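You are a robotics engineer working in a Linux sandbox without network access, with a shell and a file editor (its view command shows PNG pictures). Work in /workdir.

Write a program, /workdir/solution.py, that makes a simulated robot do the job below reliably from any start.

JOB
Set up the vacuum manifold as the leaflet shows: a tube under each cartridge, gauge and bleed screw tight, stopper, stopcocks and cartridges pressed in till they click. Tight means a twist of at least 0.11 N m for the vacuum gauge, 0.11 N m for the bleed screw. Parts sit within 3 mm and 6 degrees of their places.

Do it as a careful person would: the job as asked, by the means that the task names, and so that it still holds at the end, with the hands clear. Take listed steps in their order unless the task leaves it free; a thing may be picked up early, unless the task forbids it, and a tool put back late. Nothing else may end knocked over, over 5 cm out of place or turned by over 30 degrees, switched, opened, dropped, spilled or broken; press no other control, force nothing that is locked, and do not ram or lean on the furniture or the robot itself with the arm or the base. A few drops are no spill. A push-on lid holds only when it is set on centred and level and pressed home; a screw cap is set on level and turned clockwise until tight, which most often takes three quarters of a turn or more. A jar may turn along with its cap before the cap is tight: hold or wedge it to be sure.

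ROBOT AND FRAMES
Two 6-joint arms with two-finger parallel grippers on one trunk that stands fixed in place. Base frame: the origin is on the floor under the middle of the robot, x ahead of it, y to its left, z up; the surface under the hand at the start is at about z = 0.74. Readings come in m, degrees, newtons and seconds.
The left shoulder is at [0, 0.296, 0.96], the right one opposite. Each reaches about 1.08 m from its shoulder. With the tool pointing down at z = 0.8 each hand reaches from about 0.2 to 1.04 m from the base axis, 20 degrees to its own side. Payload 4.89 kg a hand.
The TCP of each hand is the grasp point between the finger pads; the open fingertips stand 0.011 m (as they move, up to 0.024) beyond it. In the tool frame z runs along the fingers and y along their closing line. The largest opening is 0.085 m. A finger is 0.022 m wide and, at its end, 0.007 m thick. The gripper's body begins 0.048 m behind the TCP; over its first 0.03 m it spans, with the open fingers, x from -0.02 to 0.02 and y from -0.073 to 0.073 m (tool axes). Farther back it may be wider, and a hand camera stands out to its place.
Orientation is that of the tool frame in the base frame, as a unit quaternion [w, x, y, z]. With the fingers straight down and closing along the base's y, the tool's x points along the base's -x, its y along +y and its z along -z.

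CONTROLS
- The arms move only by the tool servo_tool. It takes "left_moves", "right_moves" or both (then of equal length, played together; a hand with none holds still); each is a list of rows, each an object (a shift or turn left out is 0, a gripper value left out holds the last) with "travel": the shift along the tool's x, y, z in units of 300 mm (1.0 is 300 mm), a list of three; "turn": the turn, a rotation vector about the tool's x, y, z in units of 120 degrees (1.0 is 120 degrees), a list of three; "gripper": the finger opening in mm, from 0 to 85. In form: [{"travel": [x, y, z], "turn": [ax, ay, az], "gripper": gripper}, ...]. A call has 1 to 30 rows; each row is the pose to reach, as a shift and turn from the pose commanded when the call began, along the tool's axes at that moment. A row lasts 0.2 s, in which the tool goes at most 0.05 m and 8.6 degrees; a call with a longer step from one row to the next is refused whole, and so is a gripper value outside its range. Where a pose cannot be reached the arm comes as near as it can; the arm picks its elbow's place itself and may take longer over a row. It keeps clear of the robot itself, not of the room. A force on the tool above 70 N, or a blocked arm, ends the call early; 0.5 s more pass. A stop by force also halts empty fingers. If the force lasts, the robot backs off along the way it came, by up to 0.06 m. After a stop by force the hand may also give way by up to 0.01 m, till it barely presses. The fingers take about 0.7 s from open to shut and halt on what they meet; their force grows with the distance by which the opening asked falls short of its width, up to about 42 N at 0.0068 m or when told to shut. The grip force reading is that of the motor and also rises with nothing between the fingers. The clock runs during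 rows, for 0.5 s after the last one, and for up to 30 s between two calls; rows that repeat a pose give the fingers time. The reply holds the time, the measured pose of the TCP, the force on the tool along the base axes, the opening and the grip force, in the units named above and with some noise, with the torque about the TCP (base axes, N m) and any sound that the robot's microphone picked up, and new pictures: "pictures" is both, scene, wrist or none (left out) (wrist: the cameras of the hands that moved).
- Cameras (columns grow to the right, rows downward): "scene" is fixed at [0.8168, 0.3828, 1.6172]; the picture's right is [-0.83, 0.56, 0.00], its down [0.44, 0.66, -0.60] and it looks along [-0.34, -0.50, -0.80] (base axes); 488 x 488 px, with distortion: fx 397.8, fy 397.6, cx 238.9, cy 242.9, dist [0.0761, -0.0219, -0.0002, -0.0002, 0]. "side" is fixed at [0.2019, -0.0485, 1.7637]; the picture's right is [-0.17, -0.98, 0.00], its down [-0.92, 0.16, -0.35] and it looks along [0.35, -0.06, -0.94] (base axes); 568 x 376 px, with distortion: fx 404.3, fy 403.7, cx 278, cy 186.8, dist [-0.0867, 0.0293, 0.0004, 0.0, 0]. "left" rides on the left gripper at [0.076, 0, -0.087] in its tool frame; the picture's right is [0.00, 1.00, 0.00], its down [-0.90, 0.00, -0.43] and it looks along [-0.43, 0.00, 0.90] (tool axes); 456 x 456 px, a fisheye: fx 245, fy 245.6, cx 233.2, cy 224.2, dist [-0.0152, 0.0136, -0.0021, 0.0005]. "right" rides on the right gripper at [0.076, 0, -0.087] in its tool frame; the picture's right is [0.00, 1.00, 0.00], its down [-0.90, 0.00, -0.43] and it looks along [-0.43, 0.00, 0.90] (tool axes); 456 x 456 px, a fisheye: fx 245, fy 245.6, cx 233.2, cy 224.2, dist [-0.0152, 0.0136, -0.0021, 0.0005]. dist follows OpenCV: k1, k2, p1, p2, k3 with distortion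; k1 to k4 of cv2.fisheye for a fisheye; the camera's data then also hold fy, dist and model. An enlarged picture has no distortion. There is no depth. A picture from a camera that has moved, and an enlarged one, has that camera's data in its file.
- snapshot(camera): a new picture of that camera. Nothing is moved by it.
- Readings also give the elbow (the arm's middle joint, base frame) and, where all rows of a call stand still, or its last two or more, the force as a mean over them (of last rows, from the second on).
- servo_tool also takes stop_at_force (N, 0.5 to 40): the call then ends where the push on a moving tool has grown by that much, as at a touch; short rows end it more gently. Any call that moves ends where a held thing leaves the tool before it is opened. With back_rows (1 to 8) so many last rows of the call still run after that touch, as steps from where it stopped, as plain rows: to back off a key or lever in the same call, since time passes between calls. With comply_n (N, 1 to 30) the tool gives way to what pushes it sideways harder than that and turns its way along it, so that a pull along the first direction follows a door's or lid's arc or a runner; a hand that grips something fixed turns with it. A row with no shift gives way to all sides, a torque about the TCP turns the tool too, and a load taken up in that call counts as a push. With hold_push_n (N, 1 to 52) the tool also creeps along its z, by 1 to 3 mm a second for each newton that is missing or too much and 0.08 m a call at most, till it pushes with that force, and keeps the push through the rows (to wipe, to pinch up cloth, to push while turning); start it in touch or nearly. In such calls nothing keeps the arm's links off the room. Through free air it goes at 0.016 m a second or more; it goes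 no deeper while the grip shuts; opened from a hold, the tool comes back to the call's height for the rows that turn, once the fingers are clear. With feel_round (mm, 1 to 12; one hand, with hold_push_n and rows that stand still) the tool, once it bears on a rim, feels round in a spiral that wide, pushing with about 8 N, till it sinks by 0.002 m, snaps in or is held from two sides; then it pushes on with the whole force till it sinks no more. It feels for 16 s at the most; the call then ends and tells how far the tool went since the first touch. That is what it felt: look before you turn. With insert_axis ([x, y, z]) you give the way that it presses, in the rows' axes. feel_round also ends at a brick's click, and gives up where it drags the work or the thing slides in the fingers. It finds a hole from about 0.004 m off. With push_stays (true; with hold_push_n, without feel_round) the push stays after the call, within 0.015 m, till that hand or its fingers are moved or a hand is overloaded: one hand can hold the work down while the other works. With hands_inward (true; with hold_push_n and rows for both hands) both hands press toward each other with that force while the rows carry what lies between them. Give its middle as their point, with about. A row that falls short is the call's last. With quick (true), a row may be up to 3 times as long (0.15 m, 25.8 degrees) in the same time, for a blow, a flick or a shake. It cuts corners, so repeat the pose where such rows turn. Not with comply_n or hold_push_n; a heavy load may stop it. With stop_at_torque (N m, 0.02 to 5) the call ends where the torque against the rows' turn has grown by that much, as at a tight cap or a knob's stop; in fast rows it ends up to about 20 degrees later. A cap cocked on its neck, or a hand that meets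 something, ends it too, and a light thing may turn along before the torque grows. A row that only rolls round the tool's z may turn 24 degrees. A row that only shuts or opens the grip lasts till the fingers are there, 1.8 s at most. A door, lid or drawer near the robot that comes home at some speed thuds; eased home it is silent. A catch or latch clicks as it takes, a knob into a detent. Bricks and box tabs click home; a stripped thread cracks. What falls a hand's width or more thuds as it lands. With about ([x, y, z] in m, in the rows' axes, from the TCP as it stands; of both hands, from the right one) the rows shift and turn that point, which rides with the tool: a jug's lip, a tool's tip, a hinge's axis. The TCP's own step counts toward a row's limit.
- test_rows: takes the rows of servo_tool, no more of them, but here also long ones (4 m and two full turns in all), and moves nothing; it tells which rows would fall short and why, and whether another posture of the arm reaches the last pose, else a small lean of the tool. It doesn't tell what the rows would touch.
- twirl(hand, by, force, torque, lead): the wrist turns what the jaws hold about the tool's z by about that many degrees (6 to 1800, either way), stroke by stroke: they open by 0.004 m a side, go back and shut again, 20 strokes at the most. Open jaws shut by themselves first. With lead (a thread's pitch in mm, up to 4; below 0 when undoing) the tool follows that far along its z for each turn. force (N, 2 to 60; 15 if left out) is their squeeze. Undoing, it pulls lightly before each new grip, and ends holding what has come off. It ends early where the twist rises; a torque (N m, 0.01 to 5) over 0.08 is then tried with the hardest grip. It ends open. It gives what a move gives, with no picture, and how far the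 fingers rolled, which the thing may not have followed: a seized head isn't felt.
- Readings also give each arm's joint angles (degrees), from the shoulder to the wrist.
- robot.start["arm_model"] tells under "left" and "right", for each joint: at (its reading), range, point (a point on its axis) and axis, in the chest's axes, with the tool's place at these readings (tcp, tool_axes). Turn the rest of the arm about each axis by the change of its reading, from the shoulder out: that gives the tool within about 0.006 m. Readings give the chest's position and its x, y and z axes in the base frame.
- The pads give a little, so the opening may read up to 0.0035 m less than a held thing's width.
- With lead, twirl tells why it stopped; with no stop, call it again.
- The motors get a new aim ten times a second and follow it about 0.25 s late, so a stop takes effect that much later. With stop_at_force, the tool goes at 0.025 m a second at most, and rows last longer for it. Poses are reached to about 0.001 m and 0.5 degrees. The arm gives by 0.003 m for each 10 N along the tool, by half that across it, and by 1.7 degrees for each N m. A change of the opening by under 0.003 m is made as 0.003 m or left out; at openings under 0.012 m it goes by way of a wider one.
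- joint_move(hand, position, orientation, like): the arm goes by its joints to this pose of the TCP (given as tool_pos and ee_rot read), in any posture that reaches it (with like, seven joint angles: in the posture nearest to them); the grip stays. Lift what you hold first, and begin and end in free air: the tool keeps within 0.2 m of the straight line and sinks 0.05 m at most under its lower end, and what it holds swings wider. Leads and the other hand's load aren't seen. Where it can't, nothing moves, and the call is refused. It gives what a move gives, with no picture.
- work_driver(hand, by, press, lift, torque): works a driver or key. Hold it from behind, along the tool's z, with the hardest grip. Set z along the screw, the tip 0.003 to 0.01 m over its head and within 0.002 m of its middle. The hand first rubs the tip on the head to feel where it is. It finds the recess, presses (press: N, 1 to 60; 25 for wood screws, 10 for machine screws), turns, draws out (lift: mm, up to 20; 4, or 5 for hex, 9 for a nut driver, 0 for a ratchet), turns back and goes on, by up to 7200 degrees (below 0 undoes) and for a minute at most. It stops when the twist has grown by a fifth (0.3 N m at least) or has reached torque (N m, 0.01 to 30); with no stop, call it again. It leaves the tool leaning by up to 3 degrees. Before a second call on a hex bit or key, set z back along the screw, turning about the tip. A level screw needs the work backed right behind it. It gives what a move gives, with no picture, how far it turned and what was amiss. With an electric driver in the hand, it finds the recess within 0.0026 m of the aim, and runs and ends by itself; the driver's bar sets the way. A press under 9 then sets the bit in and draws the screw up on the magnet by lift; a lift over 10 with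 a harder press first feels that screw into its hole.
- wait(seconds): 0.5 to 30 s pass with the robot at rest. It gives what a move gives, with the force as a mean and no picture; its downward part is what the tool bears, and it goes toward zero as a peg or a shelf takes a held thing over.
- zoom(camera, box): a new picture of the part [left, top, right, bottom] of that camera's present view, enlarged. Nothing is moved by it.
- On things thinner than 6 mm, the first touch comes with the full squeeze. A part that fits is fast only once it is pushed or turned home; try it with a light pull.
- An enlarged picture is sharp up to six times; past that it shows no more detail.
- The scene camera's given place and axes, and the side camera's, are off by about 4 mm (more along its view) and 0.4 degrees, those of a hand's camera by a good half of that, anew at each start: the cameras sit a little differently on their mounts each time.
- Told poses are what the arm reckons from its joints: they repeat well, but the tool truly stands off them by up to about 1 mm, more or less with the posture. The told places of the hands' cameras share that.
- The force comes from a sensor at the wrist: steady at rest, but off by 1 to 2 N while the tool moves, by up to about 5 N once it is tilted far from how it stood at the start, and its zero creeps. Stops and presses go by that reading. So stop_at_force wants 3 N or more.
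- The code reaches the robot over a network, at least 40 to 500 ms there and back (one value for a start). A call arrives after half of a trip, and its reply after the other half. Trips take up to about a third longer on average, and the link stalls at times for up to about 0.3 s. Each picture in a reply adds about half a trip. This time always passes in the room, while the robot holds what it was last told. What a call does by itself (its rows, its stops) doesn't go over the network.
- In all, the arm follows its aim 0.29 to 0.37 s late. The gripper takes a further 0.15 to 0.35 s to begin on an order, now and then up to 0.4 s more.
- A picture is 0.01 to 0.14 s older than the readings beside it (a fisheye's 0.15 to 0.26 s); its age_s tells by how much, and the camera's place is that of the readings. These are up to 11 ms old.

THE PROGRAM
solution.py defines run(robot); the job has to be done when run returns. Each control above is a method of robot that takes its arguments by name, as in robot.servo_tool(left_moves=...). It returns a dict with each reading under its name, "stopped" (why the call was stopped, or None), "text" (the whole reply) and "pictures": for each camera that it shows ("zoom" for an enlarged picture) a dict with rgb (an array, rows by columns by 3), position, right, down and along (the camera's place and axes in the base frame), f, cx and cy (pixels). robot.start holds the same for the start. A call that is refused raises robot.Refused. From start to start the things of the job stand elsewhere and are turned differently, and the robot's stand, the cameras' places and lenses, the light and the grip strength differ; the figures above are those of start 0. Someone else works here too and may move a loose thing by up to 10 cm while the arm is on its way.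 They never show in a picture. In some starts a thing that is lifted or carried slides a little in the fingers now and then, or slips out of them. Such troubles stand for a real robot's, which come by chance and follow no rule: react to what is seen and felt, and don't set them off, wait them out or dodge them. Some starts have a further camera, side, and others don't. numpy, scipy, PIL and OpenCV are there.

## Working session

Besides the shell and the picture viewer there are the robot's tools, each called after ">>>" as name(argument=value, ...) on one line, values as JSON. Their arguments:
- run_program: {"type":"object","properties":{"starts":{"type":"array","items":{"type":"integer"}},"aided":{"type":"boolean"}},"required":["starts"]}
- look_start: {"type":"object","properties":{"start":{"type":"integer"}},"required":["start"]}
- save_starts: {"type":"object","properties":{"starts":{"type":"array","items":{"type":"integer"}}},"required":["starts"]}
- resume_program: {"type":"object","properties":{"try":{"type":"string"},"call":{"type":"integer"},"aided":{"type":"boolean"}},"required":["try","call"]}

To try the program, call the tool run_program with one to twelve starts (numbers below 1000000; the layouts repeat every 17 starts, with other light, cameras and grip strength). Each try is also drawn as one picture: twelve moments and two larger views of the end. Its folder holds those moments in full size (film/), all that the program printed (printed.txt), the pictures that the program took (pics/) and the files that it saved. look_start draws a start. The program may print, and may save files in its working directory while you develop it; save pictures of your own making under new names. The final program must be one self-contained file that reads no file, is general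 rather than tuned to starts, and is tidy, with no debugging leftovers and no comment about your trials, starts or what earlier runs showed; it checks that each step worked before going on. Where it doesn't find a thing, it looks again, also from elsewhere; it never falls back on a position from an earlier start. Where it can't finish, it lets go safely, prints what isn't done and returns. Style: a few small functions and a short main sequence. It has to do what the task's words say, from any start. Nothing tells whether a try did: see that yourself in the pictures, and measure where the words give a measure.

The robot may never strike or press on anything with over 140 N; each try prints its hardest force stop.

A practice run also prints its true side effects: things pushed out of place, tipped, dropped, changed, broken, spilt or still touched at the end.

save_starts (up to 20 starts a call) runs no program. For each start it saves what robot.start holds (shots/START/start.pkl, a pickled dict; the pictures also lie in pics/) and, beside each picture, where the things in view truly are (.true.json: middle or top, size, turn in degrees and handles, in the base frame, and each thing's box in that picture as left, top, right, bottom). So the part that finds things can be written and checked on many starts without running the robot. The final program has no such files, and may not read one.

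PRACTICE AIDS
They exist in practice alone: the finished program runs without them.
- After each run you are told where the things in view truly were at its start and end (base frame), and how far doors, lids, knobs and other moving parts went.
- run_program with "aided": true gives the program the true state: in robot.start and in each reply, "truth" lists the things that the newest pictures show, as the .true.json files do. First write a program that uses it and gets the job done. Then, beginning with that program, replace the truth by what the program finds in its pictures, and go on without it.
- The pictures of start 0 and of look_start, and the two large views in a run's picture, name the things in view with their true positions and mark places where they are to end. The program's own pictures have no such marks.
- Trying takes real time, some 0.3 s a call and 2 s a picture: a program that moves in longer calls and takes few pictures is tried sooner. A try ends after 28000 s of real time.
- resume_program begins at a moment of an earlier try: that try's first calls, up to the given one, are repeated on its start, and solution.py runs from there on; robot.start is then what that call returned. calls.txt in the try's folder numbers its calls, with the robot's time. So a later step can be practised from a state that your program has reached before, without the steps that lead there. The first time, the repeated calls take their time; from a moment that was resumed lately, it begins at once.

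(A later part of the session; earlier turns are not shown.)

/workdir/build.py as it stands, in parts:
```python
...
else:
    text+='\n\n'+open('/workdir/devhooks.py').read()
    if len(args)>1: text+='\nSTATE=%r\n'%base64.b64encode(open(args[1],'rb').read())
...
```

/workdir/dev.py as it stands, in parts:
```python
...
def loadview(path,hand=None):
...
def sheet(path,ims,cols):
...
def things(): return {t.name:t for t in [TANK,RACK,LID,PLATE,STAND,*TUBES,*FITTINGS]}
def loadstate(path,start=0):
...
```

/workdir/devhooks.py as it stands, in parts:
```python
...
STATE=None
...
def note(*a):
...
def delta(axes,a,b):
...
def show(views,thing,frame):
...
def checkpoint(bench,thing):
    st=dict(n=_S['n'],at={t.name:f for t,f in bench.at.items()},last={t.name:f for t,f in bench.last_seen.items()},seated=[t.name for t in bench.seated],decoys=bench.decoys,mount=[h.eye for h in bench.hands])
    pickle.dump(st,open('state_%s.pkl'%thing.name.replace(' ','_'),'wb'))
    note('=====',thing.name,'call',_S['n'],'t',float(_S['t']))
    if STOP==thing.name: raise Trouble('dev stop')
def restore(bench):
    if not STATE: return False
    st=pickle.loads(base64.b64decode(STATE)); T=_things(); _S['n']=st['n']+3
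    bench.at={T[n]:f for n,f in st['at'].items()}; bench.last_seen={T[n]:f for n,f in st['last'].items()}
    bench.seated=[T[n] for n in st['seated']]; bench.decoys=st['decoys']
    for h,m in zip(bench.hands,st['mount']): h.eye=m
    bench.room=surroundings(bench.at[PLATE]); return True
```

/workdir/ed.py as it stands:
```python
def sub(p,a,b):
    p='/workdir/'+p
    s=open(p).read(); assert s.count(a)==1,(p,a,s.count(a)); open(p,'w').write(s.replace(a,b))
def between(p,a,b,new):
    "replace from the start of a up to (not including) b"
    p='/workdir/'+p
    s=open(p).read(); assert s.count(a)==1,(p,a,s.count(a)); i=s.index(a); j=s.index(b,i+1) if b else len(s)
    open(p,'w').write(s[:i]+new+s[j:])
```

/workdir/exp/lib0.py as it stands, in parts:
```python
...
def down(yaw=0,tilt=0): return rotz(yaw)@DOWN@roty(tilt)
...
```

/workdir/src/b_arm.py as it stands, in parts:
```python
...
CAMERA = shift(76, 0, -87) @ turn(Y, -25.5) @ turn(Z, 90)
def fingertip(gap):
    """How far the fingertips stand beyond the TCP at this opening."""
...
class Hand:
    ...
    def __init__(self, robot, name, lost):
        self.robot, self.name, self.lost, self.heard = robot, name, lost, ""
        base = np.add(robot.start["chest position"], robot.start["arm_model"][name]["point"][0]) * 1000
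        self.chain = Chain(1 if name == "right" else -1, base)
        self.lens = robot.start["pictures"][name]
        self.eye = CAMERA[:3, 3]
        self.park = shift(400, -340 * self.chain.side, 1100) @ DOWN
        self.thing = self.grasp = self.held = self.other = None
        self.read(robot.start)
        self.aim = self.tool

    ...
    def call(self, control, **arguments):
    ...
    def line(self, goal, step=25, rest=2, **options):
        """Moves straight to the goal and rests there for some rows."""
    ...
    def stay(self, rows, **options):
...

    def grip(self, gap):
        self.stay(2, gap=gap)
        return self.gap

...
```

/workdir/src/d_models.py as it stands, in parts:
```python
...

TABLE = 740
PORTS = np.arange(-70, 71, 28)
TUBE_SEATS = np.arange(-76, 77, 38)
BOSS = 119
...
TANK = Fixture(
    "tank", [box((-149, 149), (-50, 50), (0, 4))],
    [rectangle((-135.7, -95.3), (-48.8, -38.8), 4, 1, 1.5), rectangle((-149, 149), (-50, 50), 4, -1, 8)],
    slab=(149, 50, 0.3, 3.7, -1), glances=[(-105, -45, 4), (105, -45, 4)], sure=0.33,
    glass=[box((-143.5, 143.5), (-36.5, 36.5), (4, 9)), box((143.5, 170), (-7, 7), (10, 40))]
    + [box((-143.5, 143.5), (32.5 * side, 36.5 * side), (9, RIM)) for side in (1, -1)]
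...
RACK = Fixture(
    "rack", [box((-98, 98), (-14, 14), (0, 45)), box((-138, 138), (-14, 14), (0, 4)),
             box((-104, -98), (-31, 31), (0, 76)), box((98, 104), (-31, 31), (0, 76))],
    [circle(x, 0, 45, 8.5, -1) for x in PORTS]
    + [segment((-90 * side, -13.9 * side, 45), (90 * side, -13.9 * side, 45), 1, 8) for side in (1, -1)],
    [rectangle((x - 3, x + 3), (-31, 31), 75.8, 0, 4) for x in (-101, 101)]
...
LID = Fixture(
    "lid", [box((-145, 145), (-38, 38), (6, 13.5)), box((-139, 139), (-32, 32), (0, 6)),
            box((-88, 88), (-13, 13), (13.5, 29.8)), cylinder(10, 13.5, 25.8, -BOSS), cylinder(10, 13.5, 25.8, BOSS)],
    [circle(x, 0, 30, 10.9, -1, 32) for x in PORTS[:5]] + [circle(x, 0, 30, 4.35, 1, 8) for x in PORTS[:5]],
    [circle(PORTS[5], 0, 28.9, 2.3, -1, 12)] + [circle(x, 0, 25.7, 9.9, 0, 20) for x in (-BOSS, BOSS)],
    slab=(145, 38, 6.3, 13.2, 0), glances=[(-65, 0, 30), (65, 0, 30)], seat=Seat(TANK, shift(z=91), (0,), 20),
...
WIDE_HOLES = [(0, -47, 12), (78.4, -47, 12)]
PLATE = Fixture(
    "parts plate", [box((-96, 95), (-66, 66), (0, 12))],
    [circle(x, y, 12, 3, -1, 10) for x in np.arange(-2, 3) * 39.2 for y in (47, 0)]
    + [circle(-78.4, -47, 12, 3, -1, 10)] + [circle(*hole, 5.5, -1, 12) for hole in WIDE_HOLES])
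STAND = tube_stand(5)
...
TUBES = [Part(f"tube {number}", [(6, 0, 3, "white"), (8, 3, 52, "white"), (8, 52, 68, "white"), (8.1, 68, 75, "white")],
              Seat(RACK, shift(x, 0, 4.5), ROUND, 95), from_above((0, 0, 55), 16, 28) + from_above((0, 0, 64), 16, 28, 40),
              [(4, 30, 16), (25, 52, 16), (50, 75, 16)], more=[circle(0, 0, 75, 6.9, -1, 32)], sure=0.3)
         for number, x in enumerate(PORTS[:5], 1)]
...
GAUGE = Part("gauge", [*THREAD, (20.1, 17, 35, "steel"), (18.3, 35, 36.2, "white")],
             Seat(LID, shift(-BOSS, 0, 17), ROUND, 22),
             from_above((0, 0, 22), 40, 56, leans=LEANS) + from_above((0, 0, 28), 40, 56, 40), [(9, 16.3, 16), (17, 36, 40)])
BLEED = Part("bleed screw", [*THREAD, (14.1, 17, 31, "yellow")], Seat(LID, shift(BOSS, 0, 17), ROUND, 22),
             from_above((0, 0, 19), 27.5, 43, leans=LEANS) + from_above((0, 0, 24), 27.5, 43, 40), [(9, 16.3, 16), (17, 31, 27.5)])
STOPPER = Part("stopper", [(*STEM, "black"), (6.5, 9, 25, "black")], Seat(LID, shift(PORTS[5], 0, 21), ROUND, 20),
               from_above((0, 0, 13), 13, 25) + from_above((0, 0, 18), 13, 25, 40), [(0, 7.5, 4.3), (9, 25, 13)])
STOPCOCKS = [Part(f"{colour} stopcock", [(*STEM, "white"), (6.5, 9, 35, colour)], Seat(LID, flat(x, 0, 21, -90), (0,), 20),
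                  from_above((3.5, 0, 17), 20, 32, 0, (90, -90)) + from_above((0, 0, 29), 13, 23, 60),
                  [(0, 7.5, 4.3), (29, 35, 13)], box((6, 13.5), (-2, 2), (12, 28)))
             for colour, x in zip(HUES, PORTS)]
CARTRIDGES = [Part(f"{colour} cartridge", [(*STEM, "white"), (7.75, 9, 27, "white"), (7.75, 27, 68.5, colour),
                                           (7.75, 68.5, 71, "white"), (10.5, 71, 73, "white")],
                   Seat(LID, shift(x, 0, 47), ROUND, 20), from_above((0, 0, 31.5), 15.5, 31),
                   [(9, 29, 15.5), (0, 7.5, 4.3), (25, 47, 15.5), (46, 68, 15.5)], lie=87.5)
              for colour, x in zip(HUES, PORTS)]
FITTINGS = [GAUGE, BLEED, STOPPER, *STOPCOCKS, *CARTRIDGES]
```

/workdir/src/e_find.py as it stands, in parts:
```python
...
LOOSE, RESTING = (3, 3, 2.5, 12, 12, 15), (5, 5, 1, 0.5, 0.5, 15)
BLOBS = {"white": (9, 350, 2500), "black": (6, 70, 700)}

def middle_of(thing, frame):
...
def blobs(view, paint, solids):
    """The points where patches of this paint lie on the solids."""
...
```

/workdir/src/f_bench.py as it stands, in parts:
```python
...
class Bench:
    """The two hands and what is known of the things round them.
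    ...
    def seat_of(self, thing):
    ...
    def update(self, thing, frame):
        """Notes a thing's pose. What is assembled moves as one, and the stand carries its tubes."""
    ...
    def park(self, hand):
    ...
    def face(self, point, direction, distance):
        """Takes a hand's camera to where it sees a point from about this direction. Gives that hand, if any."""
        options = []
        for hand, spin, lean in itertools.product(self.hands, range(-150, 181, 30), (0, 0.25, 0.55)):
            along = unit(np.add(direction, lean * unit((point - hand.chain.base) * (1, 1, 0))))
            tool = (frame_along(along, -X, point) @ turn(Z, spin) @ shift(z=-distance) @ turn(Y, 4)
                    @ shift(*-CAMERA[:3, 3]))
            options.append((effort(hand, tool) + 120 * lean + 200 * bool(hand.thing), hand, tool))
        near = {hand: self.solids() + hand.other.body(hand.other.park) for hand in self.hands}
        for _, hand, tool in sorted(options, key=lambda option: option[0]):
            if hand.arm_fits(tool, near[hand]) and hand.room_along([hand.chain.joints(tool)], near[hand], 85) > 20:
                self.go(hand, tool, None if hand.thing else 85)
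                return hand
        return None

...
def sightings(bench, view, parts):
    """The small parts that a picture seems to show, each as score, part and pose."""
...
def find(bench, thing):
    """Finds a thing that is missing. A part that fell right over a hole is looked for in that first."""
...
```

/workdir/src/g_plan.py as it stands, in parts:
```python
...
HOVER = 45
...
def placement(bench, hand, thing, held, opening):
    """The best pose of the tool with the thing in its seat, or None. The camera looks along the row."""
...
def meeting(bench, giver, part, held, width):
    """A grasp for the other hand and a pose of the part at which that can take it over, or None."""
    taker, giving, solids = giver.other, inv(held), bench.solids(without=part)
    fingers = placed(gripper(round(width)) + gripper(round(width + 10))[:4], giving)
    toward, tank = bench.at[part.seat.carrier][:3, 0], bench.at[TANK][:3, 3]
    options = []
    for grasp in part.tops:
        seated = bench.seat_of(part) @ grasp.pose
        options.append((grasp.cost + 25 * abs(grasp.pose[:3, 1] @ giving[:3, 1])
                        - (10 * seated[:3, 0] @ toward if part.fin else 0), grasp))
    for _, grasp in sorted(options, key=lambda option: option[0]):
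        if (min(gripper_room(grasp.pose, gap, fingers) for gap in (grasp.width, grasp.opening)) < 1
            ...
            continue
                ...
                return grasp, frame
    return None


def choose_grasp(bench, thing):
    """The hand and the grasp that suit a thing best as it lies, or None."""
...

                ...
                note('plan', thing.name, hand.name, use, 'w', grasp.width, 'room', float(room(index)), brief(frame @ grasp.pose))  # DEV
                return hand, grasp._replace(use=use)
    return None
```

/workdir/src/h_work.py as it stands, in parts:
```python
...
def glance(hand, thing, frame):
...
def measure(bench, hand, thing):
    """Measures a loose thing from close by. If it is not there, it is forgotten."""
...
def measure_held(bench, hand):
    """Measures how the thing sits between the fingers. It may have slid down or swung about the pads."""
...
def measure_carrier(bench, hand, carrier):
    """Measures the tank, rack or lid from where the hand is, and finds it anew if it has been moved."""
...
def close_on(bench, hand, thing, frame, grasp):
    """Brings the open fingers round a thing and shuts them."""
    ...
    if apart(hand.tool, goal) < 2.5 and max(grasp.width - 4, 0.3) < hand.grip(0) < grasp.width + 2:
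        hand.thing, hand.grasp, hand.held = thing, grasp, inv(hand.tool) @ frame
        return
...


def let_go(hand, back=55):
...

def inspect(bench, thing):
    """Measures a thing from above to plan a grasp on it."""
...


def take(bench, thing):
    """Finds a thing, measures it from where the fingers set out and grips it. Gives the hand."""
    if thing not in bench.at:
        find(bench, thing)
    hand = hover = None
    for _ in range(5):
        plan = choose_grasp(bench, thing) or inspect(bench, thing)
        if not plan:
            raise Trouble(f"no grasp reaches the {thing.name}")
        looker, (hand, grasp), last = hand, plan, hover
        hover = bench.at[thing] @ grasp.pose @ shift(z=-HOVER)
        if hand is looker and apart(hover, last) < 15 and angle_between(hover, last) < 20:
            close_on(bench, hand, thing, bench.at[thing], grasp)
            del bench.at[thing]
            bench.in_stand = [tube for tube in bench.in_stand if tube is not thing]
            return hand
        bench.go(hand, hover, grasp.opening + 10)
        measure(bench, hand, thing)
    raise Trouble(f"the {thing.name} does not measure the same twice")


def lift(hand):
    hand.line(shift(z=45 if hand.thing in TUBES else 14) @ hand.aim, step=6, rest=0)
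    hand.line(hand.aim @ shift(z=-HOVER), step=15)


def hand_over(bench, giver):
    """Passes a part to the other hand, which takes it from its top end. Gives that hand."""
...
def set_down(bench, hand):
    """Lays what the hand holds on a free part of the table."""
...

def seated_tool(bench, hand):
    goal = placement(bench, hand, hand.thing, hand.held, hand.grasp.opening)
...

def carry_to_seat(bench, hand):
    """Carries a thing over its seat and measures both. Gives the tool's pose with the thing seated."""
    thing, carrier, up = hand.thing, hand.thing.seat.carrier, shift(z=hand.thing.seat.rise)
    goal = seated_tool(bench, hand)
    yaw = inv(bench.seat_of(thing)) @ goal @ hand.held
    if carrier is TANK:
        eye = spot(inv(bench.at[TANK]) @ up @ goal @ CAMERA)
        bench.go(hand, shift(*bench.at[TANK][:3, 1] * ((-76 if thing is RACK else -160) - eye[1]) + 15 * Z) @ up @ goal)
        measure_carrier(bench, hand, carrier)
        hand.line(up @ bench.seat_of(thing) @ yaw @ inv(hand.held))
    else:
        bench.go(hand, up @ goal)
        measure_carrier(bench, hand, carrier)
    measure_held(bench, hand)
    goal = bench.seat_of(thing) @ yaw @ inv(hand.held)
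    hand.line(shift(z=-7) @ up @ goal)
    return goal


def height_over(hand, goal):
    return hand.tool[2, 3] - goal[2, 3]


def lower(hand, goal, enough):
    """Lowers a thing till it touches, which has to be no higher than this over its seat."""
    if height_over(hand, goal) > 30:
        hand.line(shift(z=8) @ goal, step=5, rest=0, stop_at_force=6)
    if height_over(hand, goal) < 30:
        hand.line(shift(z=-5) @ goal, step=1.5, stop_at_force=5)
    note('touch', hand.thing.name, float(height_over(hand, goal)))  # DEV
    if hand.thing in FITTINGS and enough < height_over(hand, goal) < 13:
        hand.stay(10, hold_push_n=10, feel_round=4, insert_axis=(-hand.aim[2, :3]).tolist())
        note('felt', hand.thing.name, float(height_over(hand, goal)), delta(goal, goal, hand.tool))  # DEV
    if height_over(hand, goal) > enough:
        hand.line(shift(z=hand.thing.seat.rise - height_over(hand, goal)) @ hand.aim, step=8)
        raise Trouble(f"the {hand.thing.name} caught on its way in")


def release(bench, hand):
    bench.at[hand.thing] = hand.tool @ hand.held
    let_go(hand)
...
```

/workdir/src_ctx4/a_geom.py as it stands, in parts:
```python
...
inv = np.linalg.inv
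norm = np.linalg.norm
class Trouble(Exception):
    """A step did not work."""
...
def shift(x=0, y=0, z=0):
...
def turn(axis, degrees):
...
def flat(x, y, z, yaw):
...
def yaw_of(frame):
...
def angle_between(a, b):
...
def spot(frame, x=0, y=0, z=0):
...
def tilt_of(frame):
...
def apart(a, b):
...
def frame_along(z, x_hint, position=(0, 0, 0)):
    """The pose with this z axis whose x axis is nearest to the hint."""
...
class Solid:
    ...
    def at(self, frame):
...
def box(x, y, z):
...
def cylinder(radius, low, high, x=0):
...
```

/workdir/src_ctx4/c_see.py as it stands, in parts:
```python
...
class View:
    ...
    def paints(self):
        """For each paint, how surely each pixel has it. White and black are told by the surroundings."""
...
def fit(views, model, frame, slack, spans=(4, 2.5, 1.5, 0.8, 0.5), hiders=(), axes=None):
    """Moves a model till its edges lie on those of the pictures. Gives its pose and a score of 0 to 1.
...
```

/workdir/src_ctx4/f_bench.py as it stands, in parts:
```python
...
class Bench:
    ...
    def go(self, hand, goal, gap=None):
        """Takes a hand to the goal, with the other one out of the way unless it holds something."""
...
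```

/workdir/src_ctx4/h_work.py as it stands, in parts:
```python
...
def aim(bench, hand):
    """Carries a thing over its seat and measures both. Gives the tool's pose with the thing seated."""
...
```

```bash
cd /workdir && python3 - <<'E'
from ed import *
between('src/h_work.py','def inspect(bench, thing):','def lift(hand):','''def take(bench, thing):
    """Finds a thing, measures it from where the fingers set out and grips it. Gives the hand."""
    if thing not in bench.at:
        find(bench, thing)
    looker = None
    for _ in range(6):
        hand, grasp = choose_grasp(bench, thing)
        if not hand:
            looker, hand = None, bench.face(middle_of(thing, bench.at[thing]), -Z, 170 if isinstance(thing, Part) else 230)
            if hand:
                measure(bench, hand, thing)
            continue
        hover = bench.at[thing] @ grasp.pose @ shift(z=-HOVER)
        if hand is looker and apart(hover, looked) < 15 and angle_between(hover, looked) < 20:
            close_on(bench, hand, thing, bench.at[thing], grasp)
            del bench.at[thing]
            bench.in_stand = [tube for tube in bench.in_stand if tube is not thing]
            return hand
        bench.go(hand, hover, grasp.opening + 10)
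        measure(bench, hand, thing)
        looker, looked = hand, hover
    raise Trouble(f"no grasp reaches the {thing.name}")


''')
sub('src/h_work.py','    looker = None\n','    looker = looked = None\n')
sub('src/g_plan.py','''                return hand, grasp._replace(use=use)
    return None
''','''                return hand, grasp._replace(use=use)
    return None, None
''')
sub('src/g_plan.py',', or None."""\n    frame = bench.at[thing]',', if any."""\n    frame = bench.at[thing]')
sub('src/h_work.py','hand.thing, hand.grasp, hand.held = thing, grasp, inv(hand.tool) @ frame','hand.thing, hand.grasp, hand.held, hand.tries = thing, grasp, inv(hand.tool) @ frame, 0')
sub('src/b_arm.py','self.thing = self.grasp = self.held = self.other = None','self.thing = self.grasp = self.held = self.tries = self.other = None')
sub('src/b_arm.py','''    def grip(self, gap):''','''    def press(self, force, **options):
        """Pushes straight down with this force."""
        return self.stay(8, hold_push_n=force, insert_axis=(-self.aim[2, :3]).tolist(), **options)

    def grip(self, gap):''')
between('src/h_work.py','def seated_tool(bench, hand):',None,'''def carry_to_seat(bench, hand):
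    """Carries a thing over its seat and measures both. Gives the tool's pose with the thing seated."""
    thing, carrier, up = hand.thing, hand.thing.seat.carrier, shift(z=hand.thing.seat.rise)
    goal = placement(bench, hand, thing, hand.held, hand.grasp.opening)
    if goal is None:
        raise Trouble(f"the {thing.name} can't be seated as it is held")
    yaw = inv(bench.seat_of(thing)) @ goal @ hand.held
    if carrier is TANK:
        eye = spot(inv(bench.at[TANK]) @ up @ goal @ CAMERA)
        bench.go(hand, shift(*bench.at[TANK][:3, 1] * ((-76 if thing is RACK else -160) - eye[1]) + 15 * Z) @ up @ goal)
        measure_carrier(bench, hand, carrier)
        hand.line(up @ bench.seat_of(thing) @ yaw @ inv(hand.held))
    else:
        bench.go(hand, up @ goal)
        measure_carrier(bench, hand, carrier)
    measure_held(bench, hand)
    goal = bench.seat_of(thing) @ yaw @ inv(hand.held)
    hand.line(shift(z=-7) @ up @ goal)
    return goal


def nearest_seat(bench, thing, frame):
    seats = [bench.seat_of(thing) @ turn(Z, yaw) for yaw in thing.seat.yaws]
    return min(seats, key=lambda seat: angle_between(seat, frame))


def goal_in_place(bench, hand):
    """The tool's pose with its part seated if that already stands in its hole, else None."""
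    frame = hand.tool @ hand.held
    seat = nearest_seat(bench, hand.thing, frame)
    aside, above = norm((frame - seat)[:2, 3]), (frame - seat)[2, 3]
    if isinstance(hand.thing, Part) and aside < 4 and abs(above) < 7 and tilt_of(frame) < 10:
        return shift(*(frame - seat)[:2, 3]) @ seat @ inv(hand.held)
    return None


def height_over(hand, goal):
    return hand.tool[2, 3] - goal[2, 3]


def lower(hand, goal, enough):
    """Lowers a thing till it touches, which has to be no higher than this over its seat."""
    if height_over(hand, goal) > 30:
        hand.line(shift(z=8) @ goal, step=5, rest=0, stop_at_force=6)
    if height_over(hand, goal) < 30:
        hand.line(shift(z=-5) @ goal, step=1.5, stop_at_force=5)
    note('touch', hand.thing.name, float(height_over(hand, goal)))  # DEV
    if hand.thing in FITTINGS and enough < height_over(hand, goal) < 13:
        hand.press(10, feel_round=4)
        note('felt', hand.thing.name, float(height_over(hand, goal)), delta(goal, goal, hand.tool))  # DEV
    if height_over(hand, goal) > enough:
        hand.line(shift(z=hand.thing.seat.rise - height_over(hand, goal)) @ hand.aim, step=8)
        raise Trouble(f"the {hand.thing.name} caught on its way in")


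def release(bench, hand, goal):
    bench.at[hand.thing] = goal @ hand.held
    let_go(hand)


def check_seated(bench, hand, thing):
    """Looks how a thing sits after the hand has let it go."""
    views = glance(hand, thing, bench.at[thing])
    slack = (4, 4, 2, 2, 2, 4) if isinstance(thing, Fixture) else (1, 1, 1, 0.5, 0.5, 10)
    frame, score = fit(views, thing, bench.at[thing], slack)
    seat = nearest_seat(bench, thing, frame)
    note('seated', thing.name, float(score), delta(seat, seat, frame))  # DEV
    show(views, thing, frame)  # DEV
    bench.at[thing] = frame
    if score < thing.sure - 0.1 or apart(frame, seat) > 7 or angle_between(frame, seat) > 4:
        raise Trouble(f"the {thing.name} does not sit right")


def set_in(bench, hand, goal):
    """Stands a tube in its hole."""
    lower(hand, goal, 4)
    release(bench, hand, goal)


def lay_in(bench, hand, goal):
    """Lays the rack into the tank or the lid onto it, and presses it down."""
    thing = hand.thing
    lower(hand, goal, 4)
    hand.press(35 if thing is LID else 8)
    release(bench, hand, goal)
    check_seated(bench, hand, thing)
    frame = bench.at[thing]
    bench.at[thing] = flat(*frame[:3, 3], yaw_of(frame) + 180 * (frame[:3, 0] @ bench.at[TANK][:3, 0] < 0))


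def screw_in(bench, hand, goal):
    """Sets a thread into its boss and turns it till it is tight."""
    part = hand.thing
    lower(hand, goal, 6.5)
    frame, height, hand.thing = hand.tool @ hand.held, height_over(hand, goal), None
    bench.at[part] = frame
    if tilt_of(hand.tool) < 175:
        hand.grip(hand.grasp.opening)
        hand.line(frame_along(-Z, hand.tool[:3, 0], spot(frame @ part.tops[0].pose)), step=5, stop_at_force=6)
    start = hand.tool
    replies = (hand.call("twirl", hand=hand.name, by=1440, force=25, torque=TIGHT, lead=1.5) for _ in range(2))
    tight = any("rose to the torque" in reply["text"] for reply in replies)
    height += height_over(hand, start)
    note('twirled', part.name, tight, float(height))  # DEV
    let_go(hand)
    if not tight or height > 2.5:
        raise Trouble(f"the {part.name} is not tight")


def press_top(hand, part, frame):
    """Presses a part down with the shut fingertips."""
    touch = frame_along(-Z, hand.tool[:3, 0], spot(frame, z=part.length + fingertip(0)))
    hand.line(shift(z=12) @ touch, gap=0)
    hand.line(shift(z=-5) @ touch, step=1.5, stop_at_force=5)
    height = height_over(hand, touch)
    if abs(height) < 4:
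        hand.press(40)
    note('pressed top', part.name, float(height), "snap" in hand.heard)  # DEV
    hand.line(shift(z=30) @ touch, step=10)
    if abs(height) >= 4:
        raise Trouble(f"the {part.name} did not click")


def click_in(bench, hand, goal):
    """Feeds a stem into its port and presses till it clicks: by the grip or, if that slides, on its top."""
    part, hand.heard = hand.thing, ""
    lower(hand, goal, 5)
    for force in (18, 26):
        if "snap" not in hand.heard:
            hand.press(force)
            note('pressed', part.name, force, float(height_over(hand, goal)), "snap" in hand.heard)  # DEV
    release(bench, hand, goal)
    if "snap" not in hand.heard:
        press_top(hand, part, bench.at[part])
    if part.fin:
        check_seated(bench, hand, part)


def install(bench, thing, fasten):
    """Gets one thing from wherever it is into its seat, or to where it can be taken better."""
    hand, goal = next((hand for hand in bench.hands if hand.thing), None), None
    if not hand:
        hand = take(bench, thing)
        goal = goal_in_place(bench, hand)
        if goal is None:
            lift(hand)
    hand.tries += 1
    if goal is None:
        if hand.grasp.use == "shift" or hand.tries > 3:
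            set_down(bench, hand)
            return
        hand = hand_over(bench, hand) if hand.grasp.use == "pass" else hand
        goal = carry_to_seat(bench, hand)
    fasten(bench, hand, goal)
    bench.seated.append(thing)
    if isinstance(thing, Part):
        bench.at[thing] = bench.seat_of(thing)
''')
sub('src/d_models.py','TABLE = 740\n','TABLE = 740\nTIGHT = 0.17\n')
sub('devhooks.py',"last={t.name:f for t,f in bench.last_seen.items()},seated=[t.name for t in bench.seated],decoys=bench.decoys,","lost={t.name:f for t,f in bench.lost.items()},seated=[t.name for t in bench.seated],")
sub('devhooks.py',"; bench.last_seen={T[n]:f for n,f in st['last'].items()}","; bench.lost.update({T[n]:f for n,f in st.get('lost',{}).items()})")
sub('devhooks.py',"; bench.decoys=st['decoys']","; bench.in_stand=[t for t in TUBES if t not in bench.seated]")
E
cat > src/z_main.py <<'E'
# ---------------------------------------------------------------- the job

STEPS = [(RACK, lay_in), *((tube, set_in) for tube in TUBES), (LID, lay_in), (GAUGE, screw_in), (BLEED, screw_in),
         *((part, click_in) for part in (STOPPER, *STOPCOCKS, *CARTRIDGES))]
ATTEMPTS = 8


def do_step(bench, thing, fasten):
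    if thing in bench.seated: return  # DEV
    checkpoint(bench, thing)  # DEV
    for _ in range(ATTEMPTS):
        try:
            install(bench, thing, fasten)
        except Trouble as trouble:
            print(f"{thing.name}: {trouble}")
            note('TROUBLE', trouble)  # DEV
        if thing in bench.seated:
            return
    if thing in FITTINGS and not any(hand.thing for hand in bench.hands): return  # DEV
    raise Trouble(f"the {thing.name} could not be put in")


def withdraw(bench, hand):
    """Lays down what a hand still holds and takes it away."""
    try:
        if hand.thing:
            set_down(bench, hand)
        bench.park(hand)
    except Trouble as trouble:
        print(trouble)


def run(robot):
    bench = Bench(robot)
    try:
        calibrate(bench)
        find_everything(bench)
        for thing, fasten in STEPS:
            do_step(bench, thing, fasten)
    except Trouble as trouble:
        print("Stopped:", trouble)
    for hand in bench.hands:
        withdraw(bench, hand)
    print("Not done:", ", ".join(thing.name for thing, _ in STEPS if thing not in bench.seated) or "nothing")
E
cat >> devhooks.py <<'E'
_calibrate,_find_everything=calibrate,find_everything
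def calibrate(bench):
    if not restore(bench): _calibrate(bench)
def find_everything(bench):
    if not STATE: _find_everything(bench)
def print(*a):
    import builtins
    if a and (str(a[0]).startswith(('Not done','Stopped'))): builtins.print(*a)
    note('PRINT',*a) if a and str(a[0]).startswith(('Not done','Stopped')) else None
E
cat > /tmp/t1.py <<'E'
import sys; sys.path.insert(0,'/workdir')
from dev import *
import dev
dev.note=lambda *a:print('   ',*a)
b=loadstate('runs/020_start0/state_red_stopcock.pkl'); T=things()
for t in STOPCOCKS+CARTRIDGES:
    t0=time.time(); h,g=choose_grasp(b,t); print(t.name,h and h.name,'%.1fs'%(time.time()-t0))
E
python3 /tmp/t1.py; cat > /tmp/t2.py <<'E'
import sys; sys.path.insert(0,'/workdir')
from dev import *
import dev,glob
dev.note=lambda *a:print('   ',*a)
b=loadstate(sorted(glob.glob('runs/010_start5/state_tube_5.pkl'))[0],5)
for n in (185,188,192):
    v=loadview('runs/010_start5/pics/%03d_zoom.png'%n); v.hand_solids=[]; t0=time.time()
    r=list(sightings(b,v,[TUBES[4],*FITTINGS])); print(n,time.time()-t0)
E
python3 /tmp/t2.py
```

```text
    plan red stopcock right pass w 20 room 4.729388564953978 (754.7 -330.5 763.8 yaw 163.3 tilt 177.4)
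red stopcock right 0.6s
    plan yellow stopcock right pass w 4.3 room 70.0 (399.3 -139.8 763.8 yaw 109.2 tilt 179.8)
yellow stopcock right 0.1s
    plan green stopcock right pass w 4.3 room 27.81028002640533 (722.4 -422.4 766.5 yaw 133.6 tilt 165.7)
green stopcock right 0.1s
    plan blue stopcock right shift w 35 room 17.631020142655487 (576.6 -449.9 766.2 yaw -96.3 tilt 168.0)
blue stopcock right 0.2s
    plan purple stopcock right shift w 13 room 1.4590533277466489 (683.0 -192.4 767.9 yaw -90.8 tilt 178.3)
purple stopcock right 5.4s
    plan red cartridge right pass w 15.5 room 55.28664545506938 (444.2 -401.2 767.3 yaw -103.5 tilt 173.6)
red cartridge right 0.4s
    plan yellow cartridge right pass w 15.5 room 19.932734989656996 (811.9 -120.0 768.7 yaw -108.3 tilt 162.1)
yellow cartridge right 0.4s
    plan green cartridge right pass w 15.5 room 9.634049461970946 (514.9 -231.8 764.4 yaw -171.4 tilt 177.7)
green cartridge right 0.3s
blue cartridge None 0.1s
    plan purple cartridge right shift w 15.5 room 2.854678677910357 (564.3 -401.4 766.2 yaw 145.7 tilt 179.4)
purple cartridge right 3.5s
      sight stopper 0.8729675526397374 (763.8 217.0 769.6 yaw -106.3 tilt 8.6)
      sight stopper 0.8473414028622175 (725.8 200.7 769.5 yaw -59.0 tilt 7.7)
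      sight stopper 0.7657350473342457 (690.9 186.6 768.9 yaw -43.2 tilt 8.5)
      sight stopper 0.7592478331781403 (796.6 230.3 759.9 yaw 0.0 tilt 0.1)
      sight stopper 0.6971499005469733 (659.2 169.1 759.9 yaw -0.0 tilt 0.1)
      sight tube 5 0.5667671381885577 (609.1 103.2 772.4 yaw 15.6 tilt 28.9)
      sight tube 5 0.530552249241158 (905.2 413.6 785.6 yaw -134.9 tilt 114.5)
      sight stopper 0.5077590533751051 (575.4 -12.5 744.2 yaw -0.0 tilt 0.0)
      sight stopper 0.5006446627437562 (593.9 79.5 744.7 yaw 134.5 tilt 21.6)
      sight stopper 0.4725933460391434 (564.6 114.2 747.1 yaw 14.1 tilt 52.2)
      sight stopper 0.4723528397998177 (571.3 36.3 745.3 yaw -29.8 tilt 18.8)
      sight tube 5 0.4660546867748676 (802.9 214.7 759.9 yaw 0.0 tilt 2.0)
      sight gauge 0.4377176352381689 (910.7 444.2 744.8 yaw -60.1 tilt 39.1)
      sight stopper 0.42987349181703927 (559.8 -80.2 744.5 yaw 3.4 tilt 43.1)
      sight tube 5 0.41714707559497616 (607.9 11.3 763.8 yaw 89.2 tilt 24.8)
      sight stopper 0.33146831441240193 (982.8 463.6 746.5 yaw -29.9 tilt 90.0)
      sight stopper 0.3245994483568882 (977.3 414.7 746.5 yaw -85.6 tilt 90.0)
      sight gauge 0.3243142456100798 (663.9 158.5 759.7 yaw 0.0 tilt 0.1)
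      sight gauge 0.2711369738757174 (877.3 433.6 748.9 yaw -175.2 tilt 61.4)
185 3.521969795227051
      sight bleed screw 0.8960151055827282 (733.4 -169.0 739.8 yaw -0.0 tilt 0.2)
      sight stopper 0.8601464131761474 (610.0 -105.1 796.4 yaw -29.5 tilt 24.5)
      sight stopper 0.828687959771567 (613.5 -74.8 796.2 yaw -46.4 tilt 26.0)
      sight blue stopcock 0.7456773749397587 (473.9 -169.2 746.5 yaw 162.1 tilt 90.1)
      sight purple cartridge 0.7294242798459729 (509.8 -174.5 748.2 yaw 91.5 tilt 87.4)
      sight yellow stopcock 0.7204106422378209 (686.1 -419.1 746.5 yaw 33.4 tilt 90.0)
      sight green cartridge 0.715033619640427 (498.5 -384.2 746.3 yaw 88.3 tilt 86.9)
      sight red cartridge 0.6898138540054132 (442.2 -201.6 747.3 yaw -62.2 tilt 87.5)
      sight purple stopcock 0.6854057451598923 (748.4 -380.3 746.5 yaw -174.5 tilt 90.0)
      sight tube 5 0.6748374423316297 (714.9 14.6 747.9 yaw -87.1 tilt 89.9)
      sight yellow stopcock 0.6261854106441233 (552.9 -463.0 740.4 yaw 146.6 tilt 40.1)
      sight blue stopcock 0.5606272415570082 (482.0 -419.8 741.1 yaw 163.0 tilt 28.2)
      sight tube 5 0.5595818392307405 (513.6 -154.9 742.2 yaw -15.1 tilt 23.2)
      sight bleed screw 0.5415635217697913 (529.7 -457.1 754.2 yaw 43.7 tilt 90.0)
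      sight tube 5 0.4969479816405886 (552.9 -457.4 747.8 yaw 43.4 tilt 54.8)
      sight stopper 0.4895355545244201 (739.6 -336.0 740.0 yaw 0.0 tilt 0.0)
      sight gauge 0.4706897769083095 (704.9 -413.5 760.0 yaw -65.4 tilt 90.0)
      sight stopper 0.47062711530766765 (715.3 -360.2 740.8 yaw 89.5 tilt 19.6)
      sight purple cartridge 0.4621916569206734 (741.6 -347.3 740.2 yaw -0.0 tilt 0.4)
      sight blue cartridge 0.45636973434212297 (473.9 -170.6 739.6 yaw 44.9 tilt 46.5)
      sight stopper 0.4553140017467803 (975.6 -111.2 746.4 yaw 78.0 tilt 90.1)
      sight stopper 0.44225730494968907 (617.8 -184.3 741.7 yaw 0.0 tilt 0.1)
      sight tube 5 0.43289617882641473 (619.9 -48.9 802.7 yaw 89.0 tilt 90.0)
      sight tube 5 0.41383085721575247 (497.3 -357.1 742.3 yaw 14.8 tilt 29.3)
      sight tube 5 0.41075851659560403 (452.3 -57.6 760.6 yaw -14.5 tilt 50.5)
      sight yellow cartridge 0.40993927104832484 (785.8 -176.3 740.0 yaw 0.0 tilt 0.1)
      sight tube 5 0.40917012285008825 (463.8 -214.8 741.4 yaw 0.1 tilt 23.8)
      sight yellow cartridge 0.4026221356450913 (683.4 -418.3 741.0 yaw -13.7 tilt 28.0)
      sight blue cartridge 0.39581830806994106 (479.3 -407.3 741.6 yaw 1.0 tilt 26.4)
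      sight tube 5 0.3790052504486785 (502.3 -310.4 745.5 yaw 29.7 tilt 31.3)
      sight gauge 0.3710928565467063 (676.0 -44.3 745.5 yaw -13.4 tilt 54.0)
188 10.888796091079712
      sight stopper 0.8417078720006257 (668.3 165.6 753.9 yaw 150.4 tilt 25.8)
      sight stopper 0.836478029934854 (661.3 171.5 770.8 yaw -179.2 tilt 26.3)
      sight stopper 0.7777600177303734 (695.4 181.8 770.9 yaw 164.2 tilt 29.8)
      sight purple stopcock 0.6802493194394689 (507.0 -120.1 740.1 yaw -62.6 tilt 0.1)
      sight bleed screw 0.6725823632409398 (733.8 -166.3 739.9 yaw 0.0 tilt 0.2)
      sight tube 5 0.6554831743365761 (712.9 16.7 747.9 yaw 80.5 tilt 90.1)
      sight purple cartridge 0.6394534320356903 (509.1 -175.3 747.3 yaw 91.3 tilt 87.5)
      sight stopper 0.6315541784810206 (567.5 45.5 746.7 yaw 103.4 tilt 53.7)
      sight blue stopcock 0.5502182000765851 (483.6 -147.9 741.6 yaw -90.1 tilt 48.7)
      sight stopper 0.5449355408389691 (567.5 17.9 746.3 yaw 103.7 tilt 53.5)
      sight tube 5 0.5039531464693191 (597.3 53.6 761.6 yaw 176.5 tilt 90.1)
      sight gauge 0.49051382231132745 (584.6 98.8 756.5 yaw 14.3 tilt 29.9)
      sight tube 5 0.47082110039074276 (618.3 -119.9 792.2 yaw 121.0 tilt 46.8)
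      sight stopper 0.46411593183183597 (655.6 -94.5 746.8 yaw 119.7 tilt 53.9)
      sight stopper 0.4627864226674204 (654.8 32.5 744.9 yaw 150.7 tilt 24.5)
      sight tube 5 0.4622532566977767 (704.6 560.2 750.5 yaw -133.0 tilt 48.4)
      sight stopper 0.45702432713078933 (656.0 -59.0 745.3 yaw 120.0 tilt 48.5)
      sight tube 5 0.4518471534487609 (595.6 66.1 819.3 yaw -180.0 tilt 179.8)
      sight stopper 0.45126656066812504 (586.5 116.6 750.8 yaw 66.4 tilt 90.0)
      sight tube 5 0.4333121344957688 (613.0 103.9 770.1 yaw 164.7 tilt 21.0)
      sight stopper 0.42184728671844907 (652.1 -119.5 744.0 yaw -167.3 tilt 23.4)
      sight yellow cartridge 0.412499185005297 (747.3 -221.1 747.2 yaw 95.5 tilt 87.4)
      sight gauge 0.40915235282659856 (597.1 86.3 752.4 yaw 165.0 tilt 62.5)
      sight gauge 0.4027095370487006 (740.7 -5.2 760.2 yaw -115.2 tilt 90.0)
      sight stopper 0.38555002550399065 (494.1 -132.1 740.0 yaw 76.0 tilt 22.0)
      sight tube 5 0.3620939757702415 (593.3 -70.7 813.7 yaw 119.7 tilt 48.2)
      sight gauge 0.3179572195069572 (597.4 -141.1 809.2 yaw 11.5 tilt 90.0)
      sight tube 5 0.24969150219559547 (504.0 -67.2 750.3 yaw 123.1 tilt 60.0)
192 6.667171955108643
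```

```bash
cd /workdir && python3 - <<'E'
from ed import *
between('src/d_models.py','LOOKALIKES = {','\n\ndef surroundings','''
# The places on the large things where holes and marks look like small parts.
LOOKALIKES = {PLATE: [cylinder(2, 11, 13).at(shift(x, y)) for x, y, _ in WIDE_HOLES],
              LID: [box((-90, 60), (-13, 13), (28, 31)), cylinder(7, 13, 26, -BOSS), cylinder(7, 13, 26, BOSS)],
              **{fixture: fixture.opaque for fixture in (TANK, RACK, STAND)}}
''')
E
cat > /tmp/t2.py <<'E'
import sys; sys.path.insert(0,'/workdir')
from dev import *
import dev,glob
ims=[]
for n in (185,188,192):
    v=loadview('runs/010_start5/pics/%03d_zoom.png'%n); v.hand_solids=[]
    ims+= [v.raw[:,:,::-1], np.uint8(np.dstack([v.paints['white']]*3)*255)]
    print(v.distance,[p.round() for p in blobs(v,'white',[box((0,2000),(-2000,2000),(0,740))])])
sheet('v/a.png',ims[::2]+ims[1::2],3)
E
python3 /tmp/t2.py
```

```text
432.98637192831853 [array([997., -20., 740.]), array([619., -16., 740.]), array([577.,   2., 740.]), array([1029.,   82.,  740.]), array([653., 148., 740.]), array([772., 199., 740.]), array([1097.,  301.,  740.]), array([546., 389., 740.]), array([934., 447., 740.]), array([857., 434., 740.]), array([768., 453., 740.]), array([699., 441., 740.]), array([649., 441., 740.]), array([599., 441., 740.])]
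432.0695951025668 [array([ 447., -219.,  740.]), array([461., -48., 740.]), array([456.,  32., 740.]), array([ 467., -267.,  740.]), array([ 487., -421.,  740.]), array([ 494., -318.,  740.]), array([ 493., -373.,  740.]), array([ 498., -101.,  740.]), array([ 502., -155.,  740.]), array([ 570., -456.,  740.]), array([570.,  71., 740.]), array([573.,  -5., 740.]), array([705., -20., 740.]), array([ 840., -500.,  740.]), array([ 842., -267.,  740.]), array([ 860., -278.,  740.]), array([ 903., -151.,  740.]), array([999., -66., 740.])]
434.5346960731577 [array([ 508., -114.,  740.]), array([572., 441., 740.]), array([571.,  85., 740.]), array([ 598., -172.,  740.]), array([620.,  90., 740.]), array([622., 441., 740.]), array([ 661., -197.,  740.]), array([665., 167., 740.]), array([672., 441., 740.]), array([712., -26., 740.]), array([722., 441., 740.]), array([735., 417., 740.]), array([757., 535., 740.])]
```

View /workdir/v/a.png

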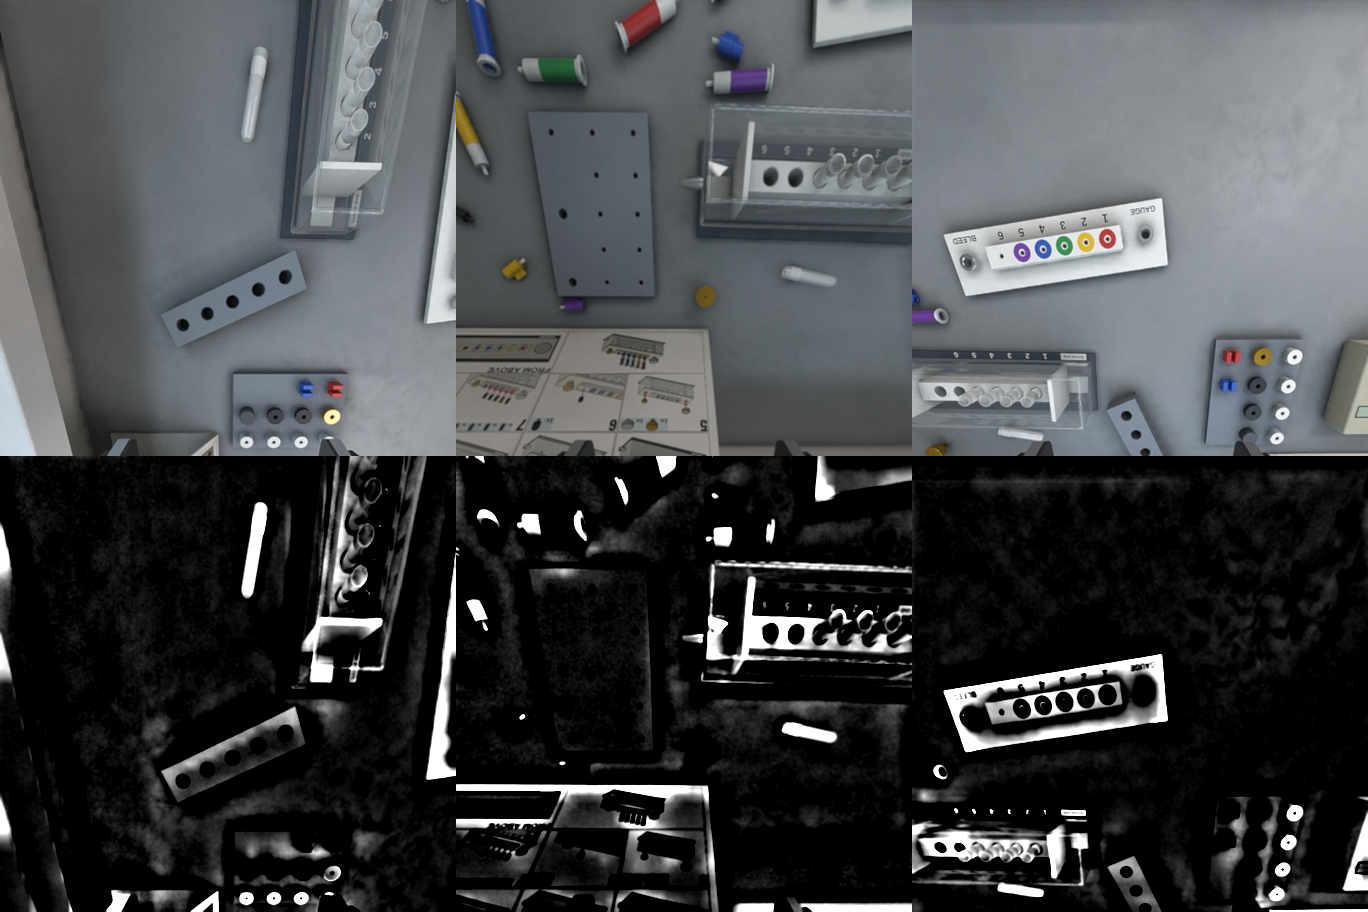

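```bash
cd /workdir && python3 - <<'E'
from ed import *
sub('src/e_find.py','(9, 350, 2500)','(9, 350, 3600)')
E
python3 build.py - runs/020_start0/state_red_stopcock.pkl stop=green_cartridge; python3 -m pyflakes solution.py 2>/dev/null | head
```

```text
1633 lines
```

>>> resume_program(try="020_start0", call=294)

```text
start 0: the program ran to its end; ended at 1600 s after 477 calls; force stops 0; side effects: none; picture: runs/022_start0/film.png
truly, at the start (base frame, m): manifold tank middle [0.616, -0.025, 0.788], turned -92.0 degrees; collection rack middle [0.723, -0.024, 0.778], turned -91.0 degrees; manifold lid middle [0.498, -0.024, 0.755], turned -87.0 degrees; collection tube middle [0.484, 0.203, 0.781], turned -93.0 degrees; collection tube middle [0.522, 0.201, 0.781], turned -93.0 degrees; collection tube middle [0.56, 0.198, 0.781], turned -93.0 degrees; collection tube middle [0.598, 0.196, 0.781], turned -93.0 degrees; collection tube middle [0.636, 0.194, 0.781], turned -93.0 degrees; red stopcock middle [0.752, -0.328, 0.745], turned -109.0 degrees; red cartridge middle [0.448, -0.382, 0.749], turned -104.0 degrees; yellow stopcock middle [0.408, -0.158, 0.745], turned 19.0 degrees; yellow cartridge middle [0.814, -0.105, 0.749], turned -107.0 degrees; green stopcock middle [0.742, -0.437, 0.745], turned 43.0 degrees; green cartridge middle [0.532, -0.228, 0.749], turned -171.0 degrees; blue stopcock middle [0.576, -0.449, 0.745], turned 83.0 degrees; blue cartridge middle [0.727, -0.219, 0.749], turned 52.0 degrees
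truly, at the end (base frame, m): manifold tank middle [0.616, -0.025, 0.788], turned -92.0 degrees; collection rack middle [0.617, -0.015, 0.787], turned -92.0 degrees; manifold lid middle [0.616, -0.014, 0.846], turned -91.0 degrees; red stopcock middle [0.615, 0.056, 0.87], turned -91.0 degrees; red cartridge middle [0.424, -0.066, 0.749], turned -167.0 degrees; yellow stopcock middle [0.614, 0.028, 0.87], turned -89.0 degrees; yellow cartridge middle [0.466, -0.146, 0.749], turned 147.0 degrees; green stopcock middle [0.613, 0.0, 0.87], turned -90.0 degrees; green cartridge middle [0.532, -0.228, 0.749], turned -171.0 degrees; blue stopcock middle [0.612, -0.028, 0.87], turned -90.0 degrees; blue cartridge middle [0.737, -0.199, 0.749], turned -112.0 degrees; purple stopcock middle [0.612, -0.056, 0.87], turned -90.0 degrees; purple cartridge middle [0.564, -0.4, 0.749], turned 146.0 degrees; port stopper middle [0.615, -0.084, 0.865], turned 180.0 degrees; vacuum gauge middle [0.619, 0.105, 0.866], turned -10.0 degrees; bleed screw middle [0.613, -0.133, 0.864], turned 161.0 degrees
Stopped: dev stop
Not done: red cartridge, yellow cartridge, green cartridge, blue cartridge, purple cartridge
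```

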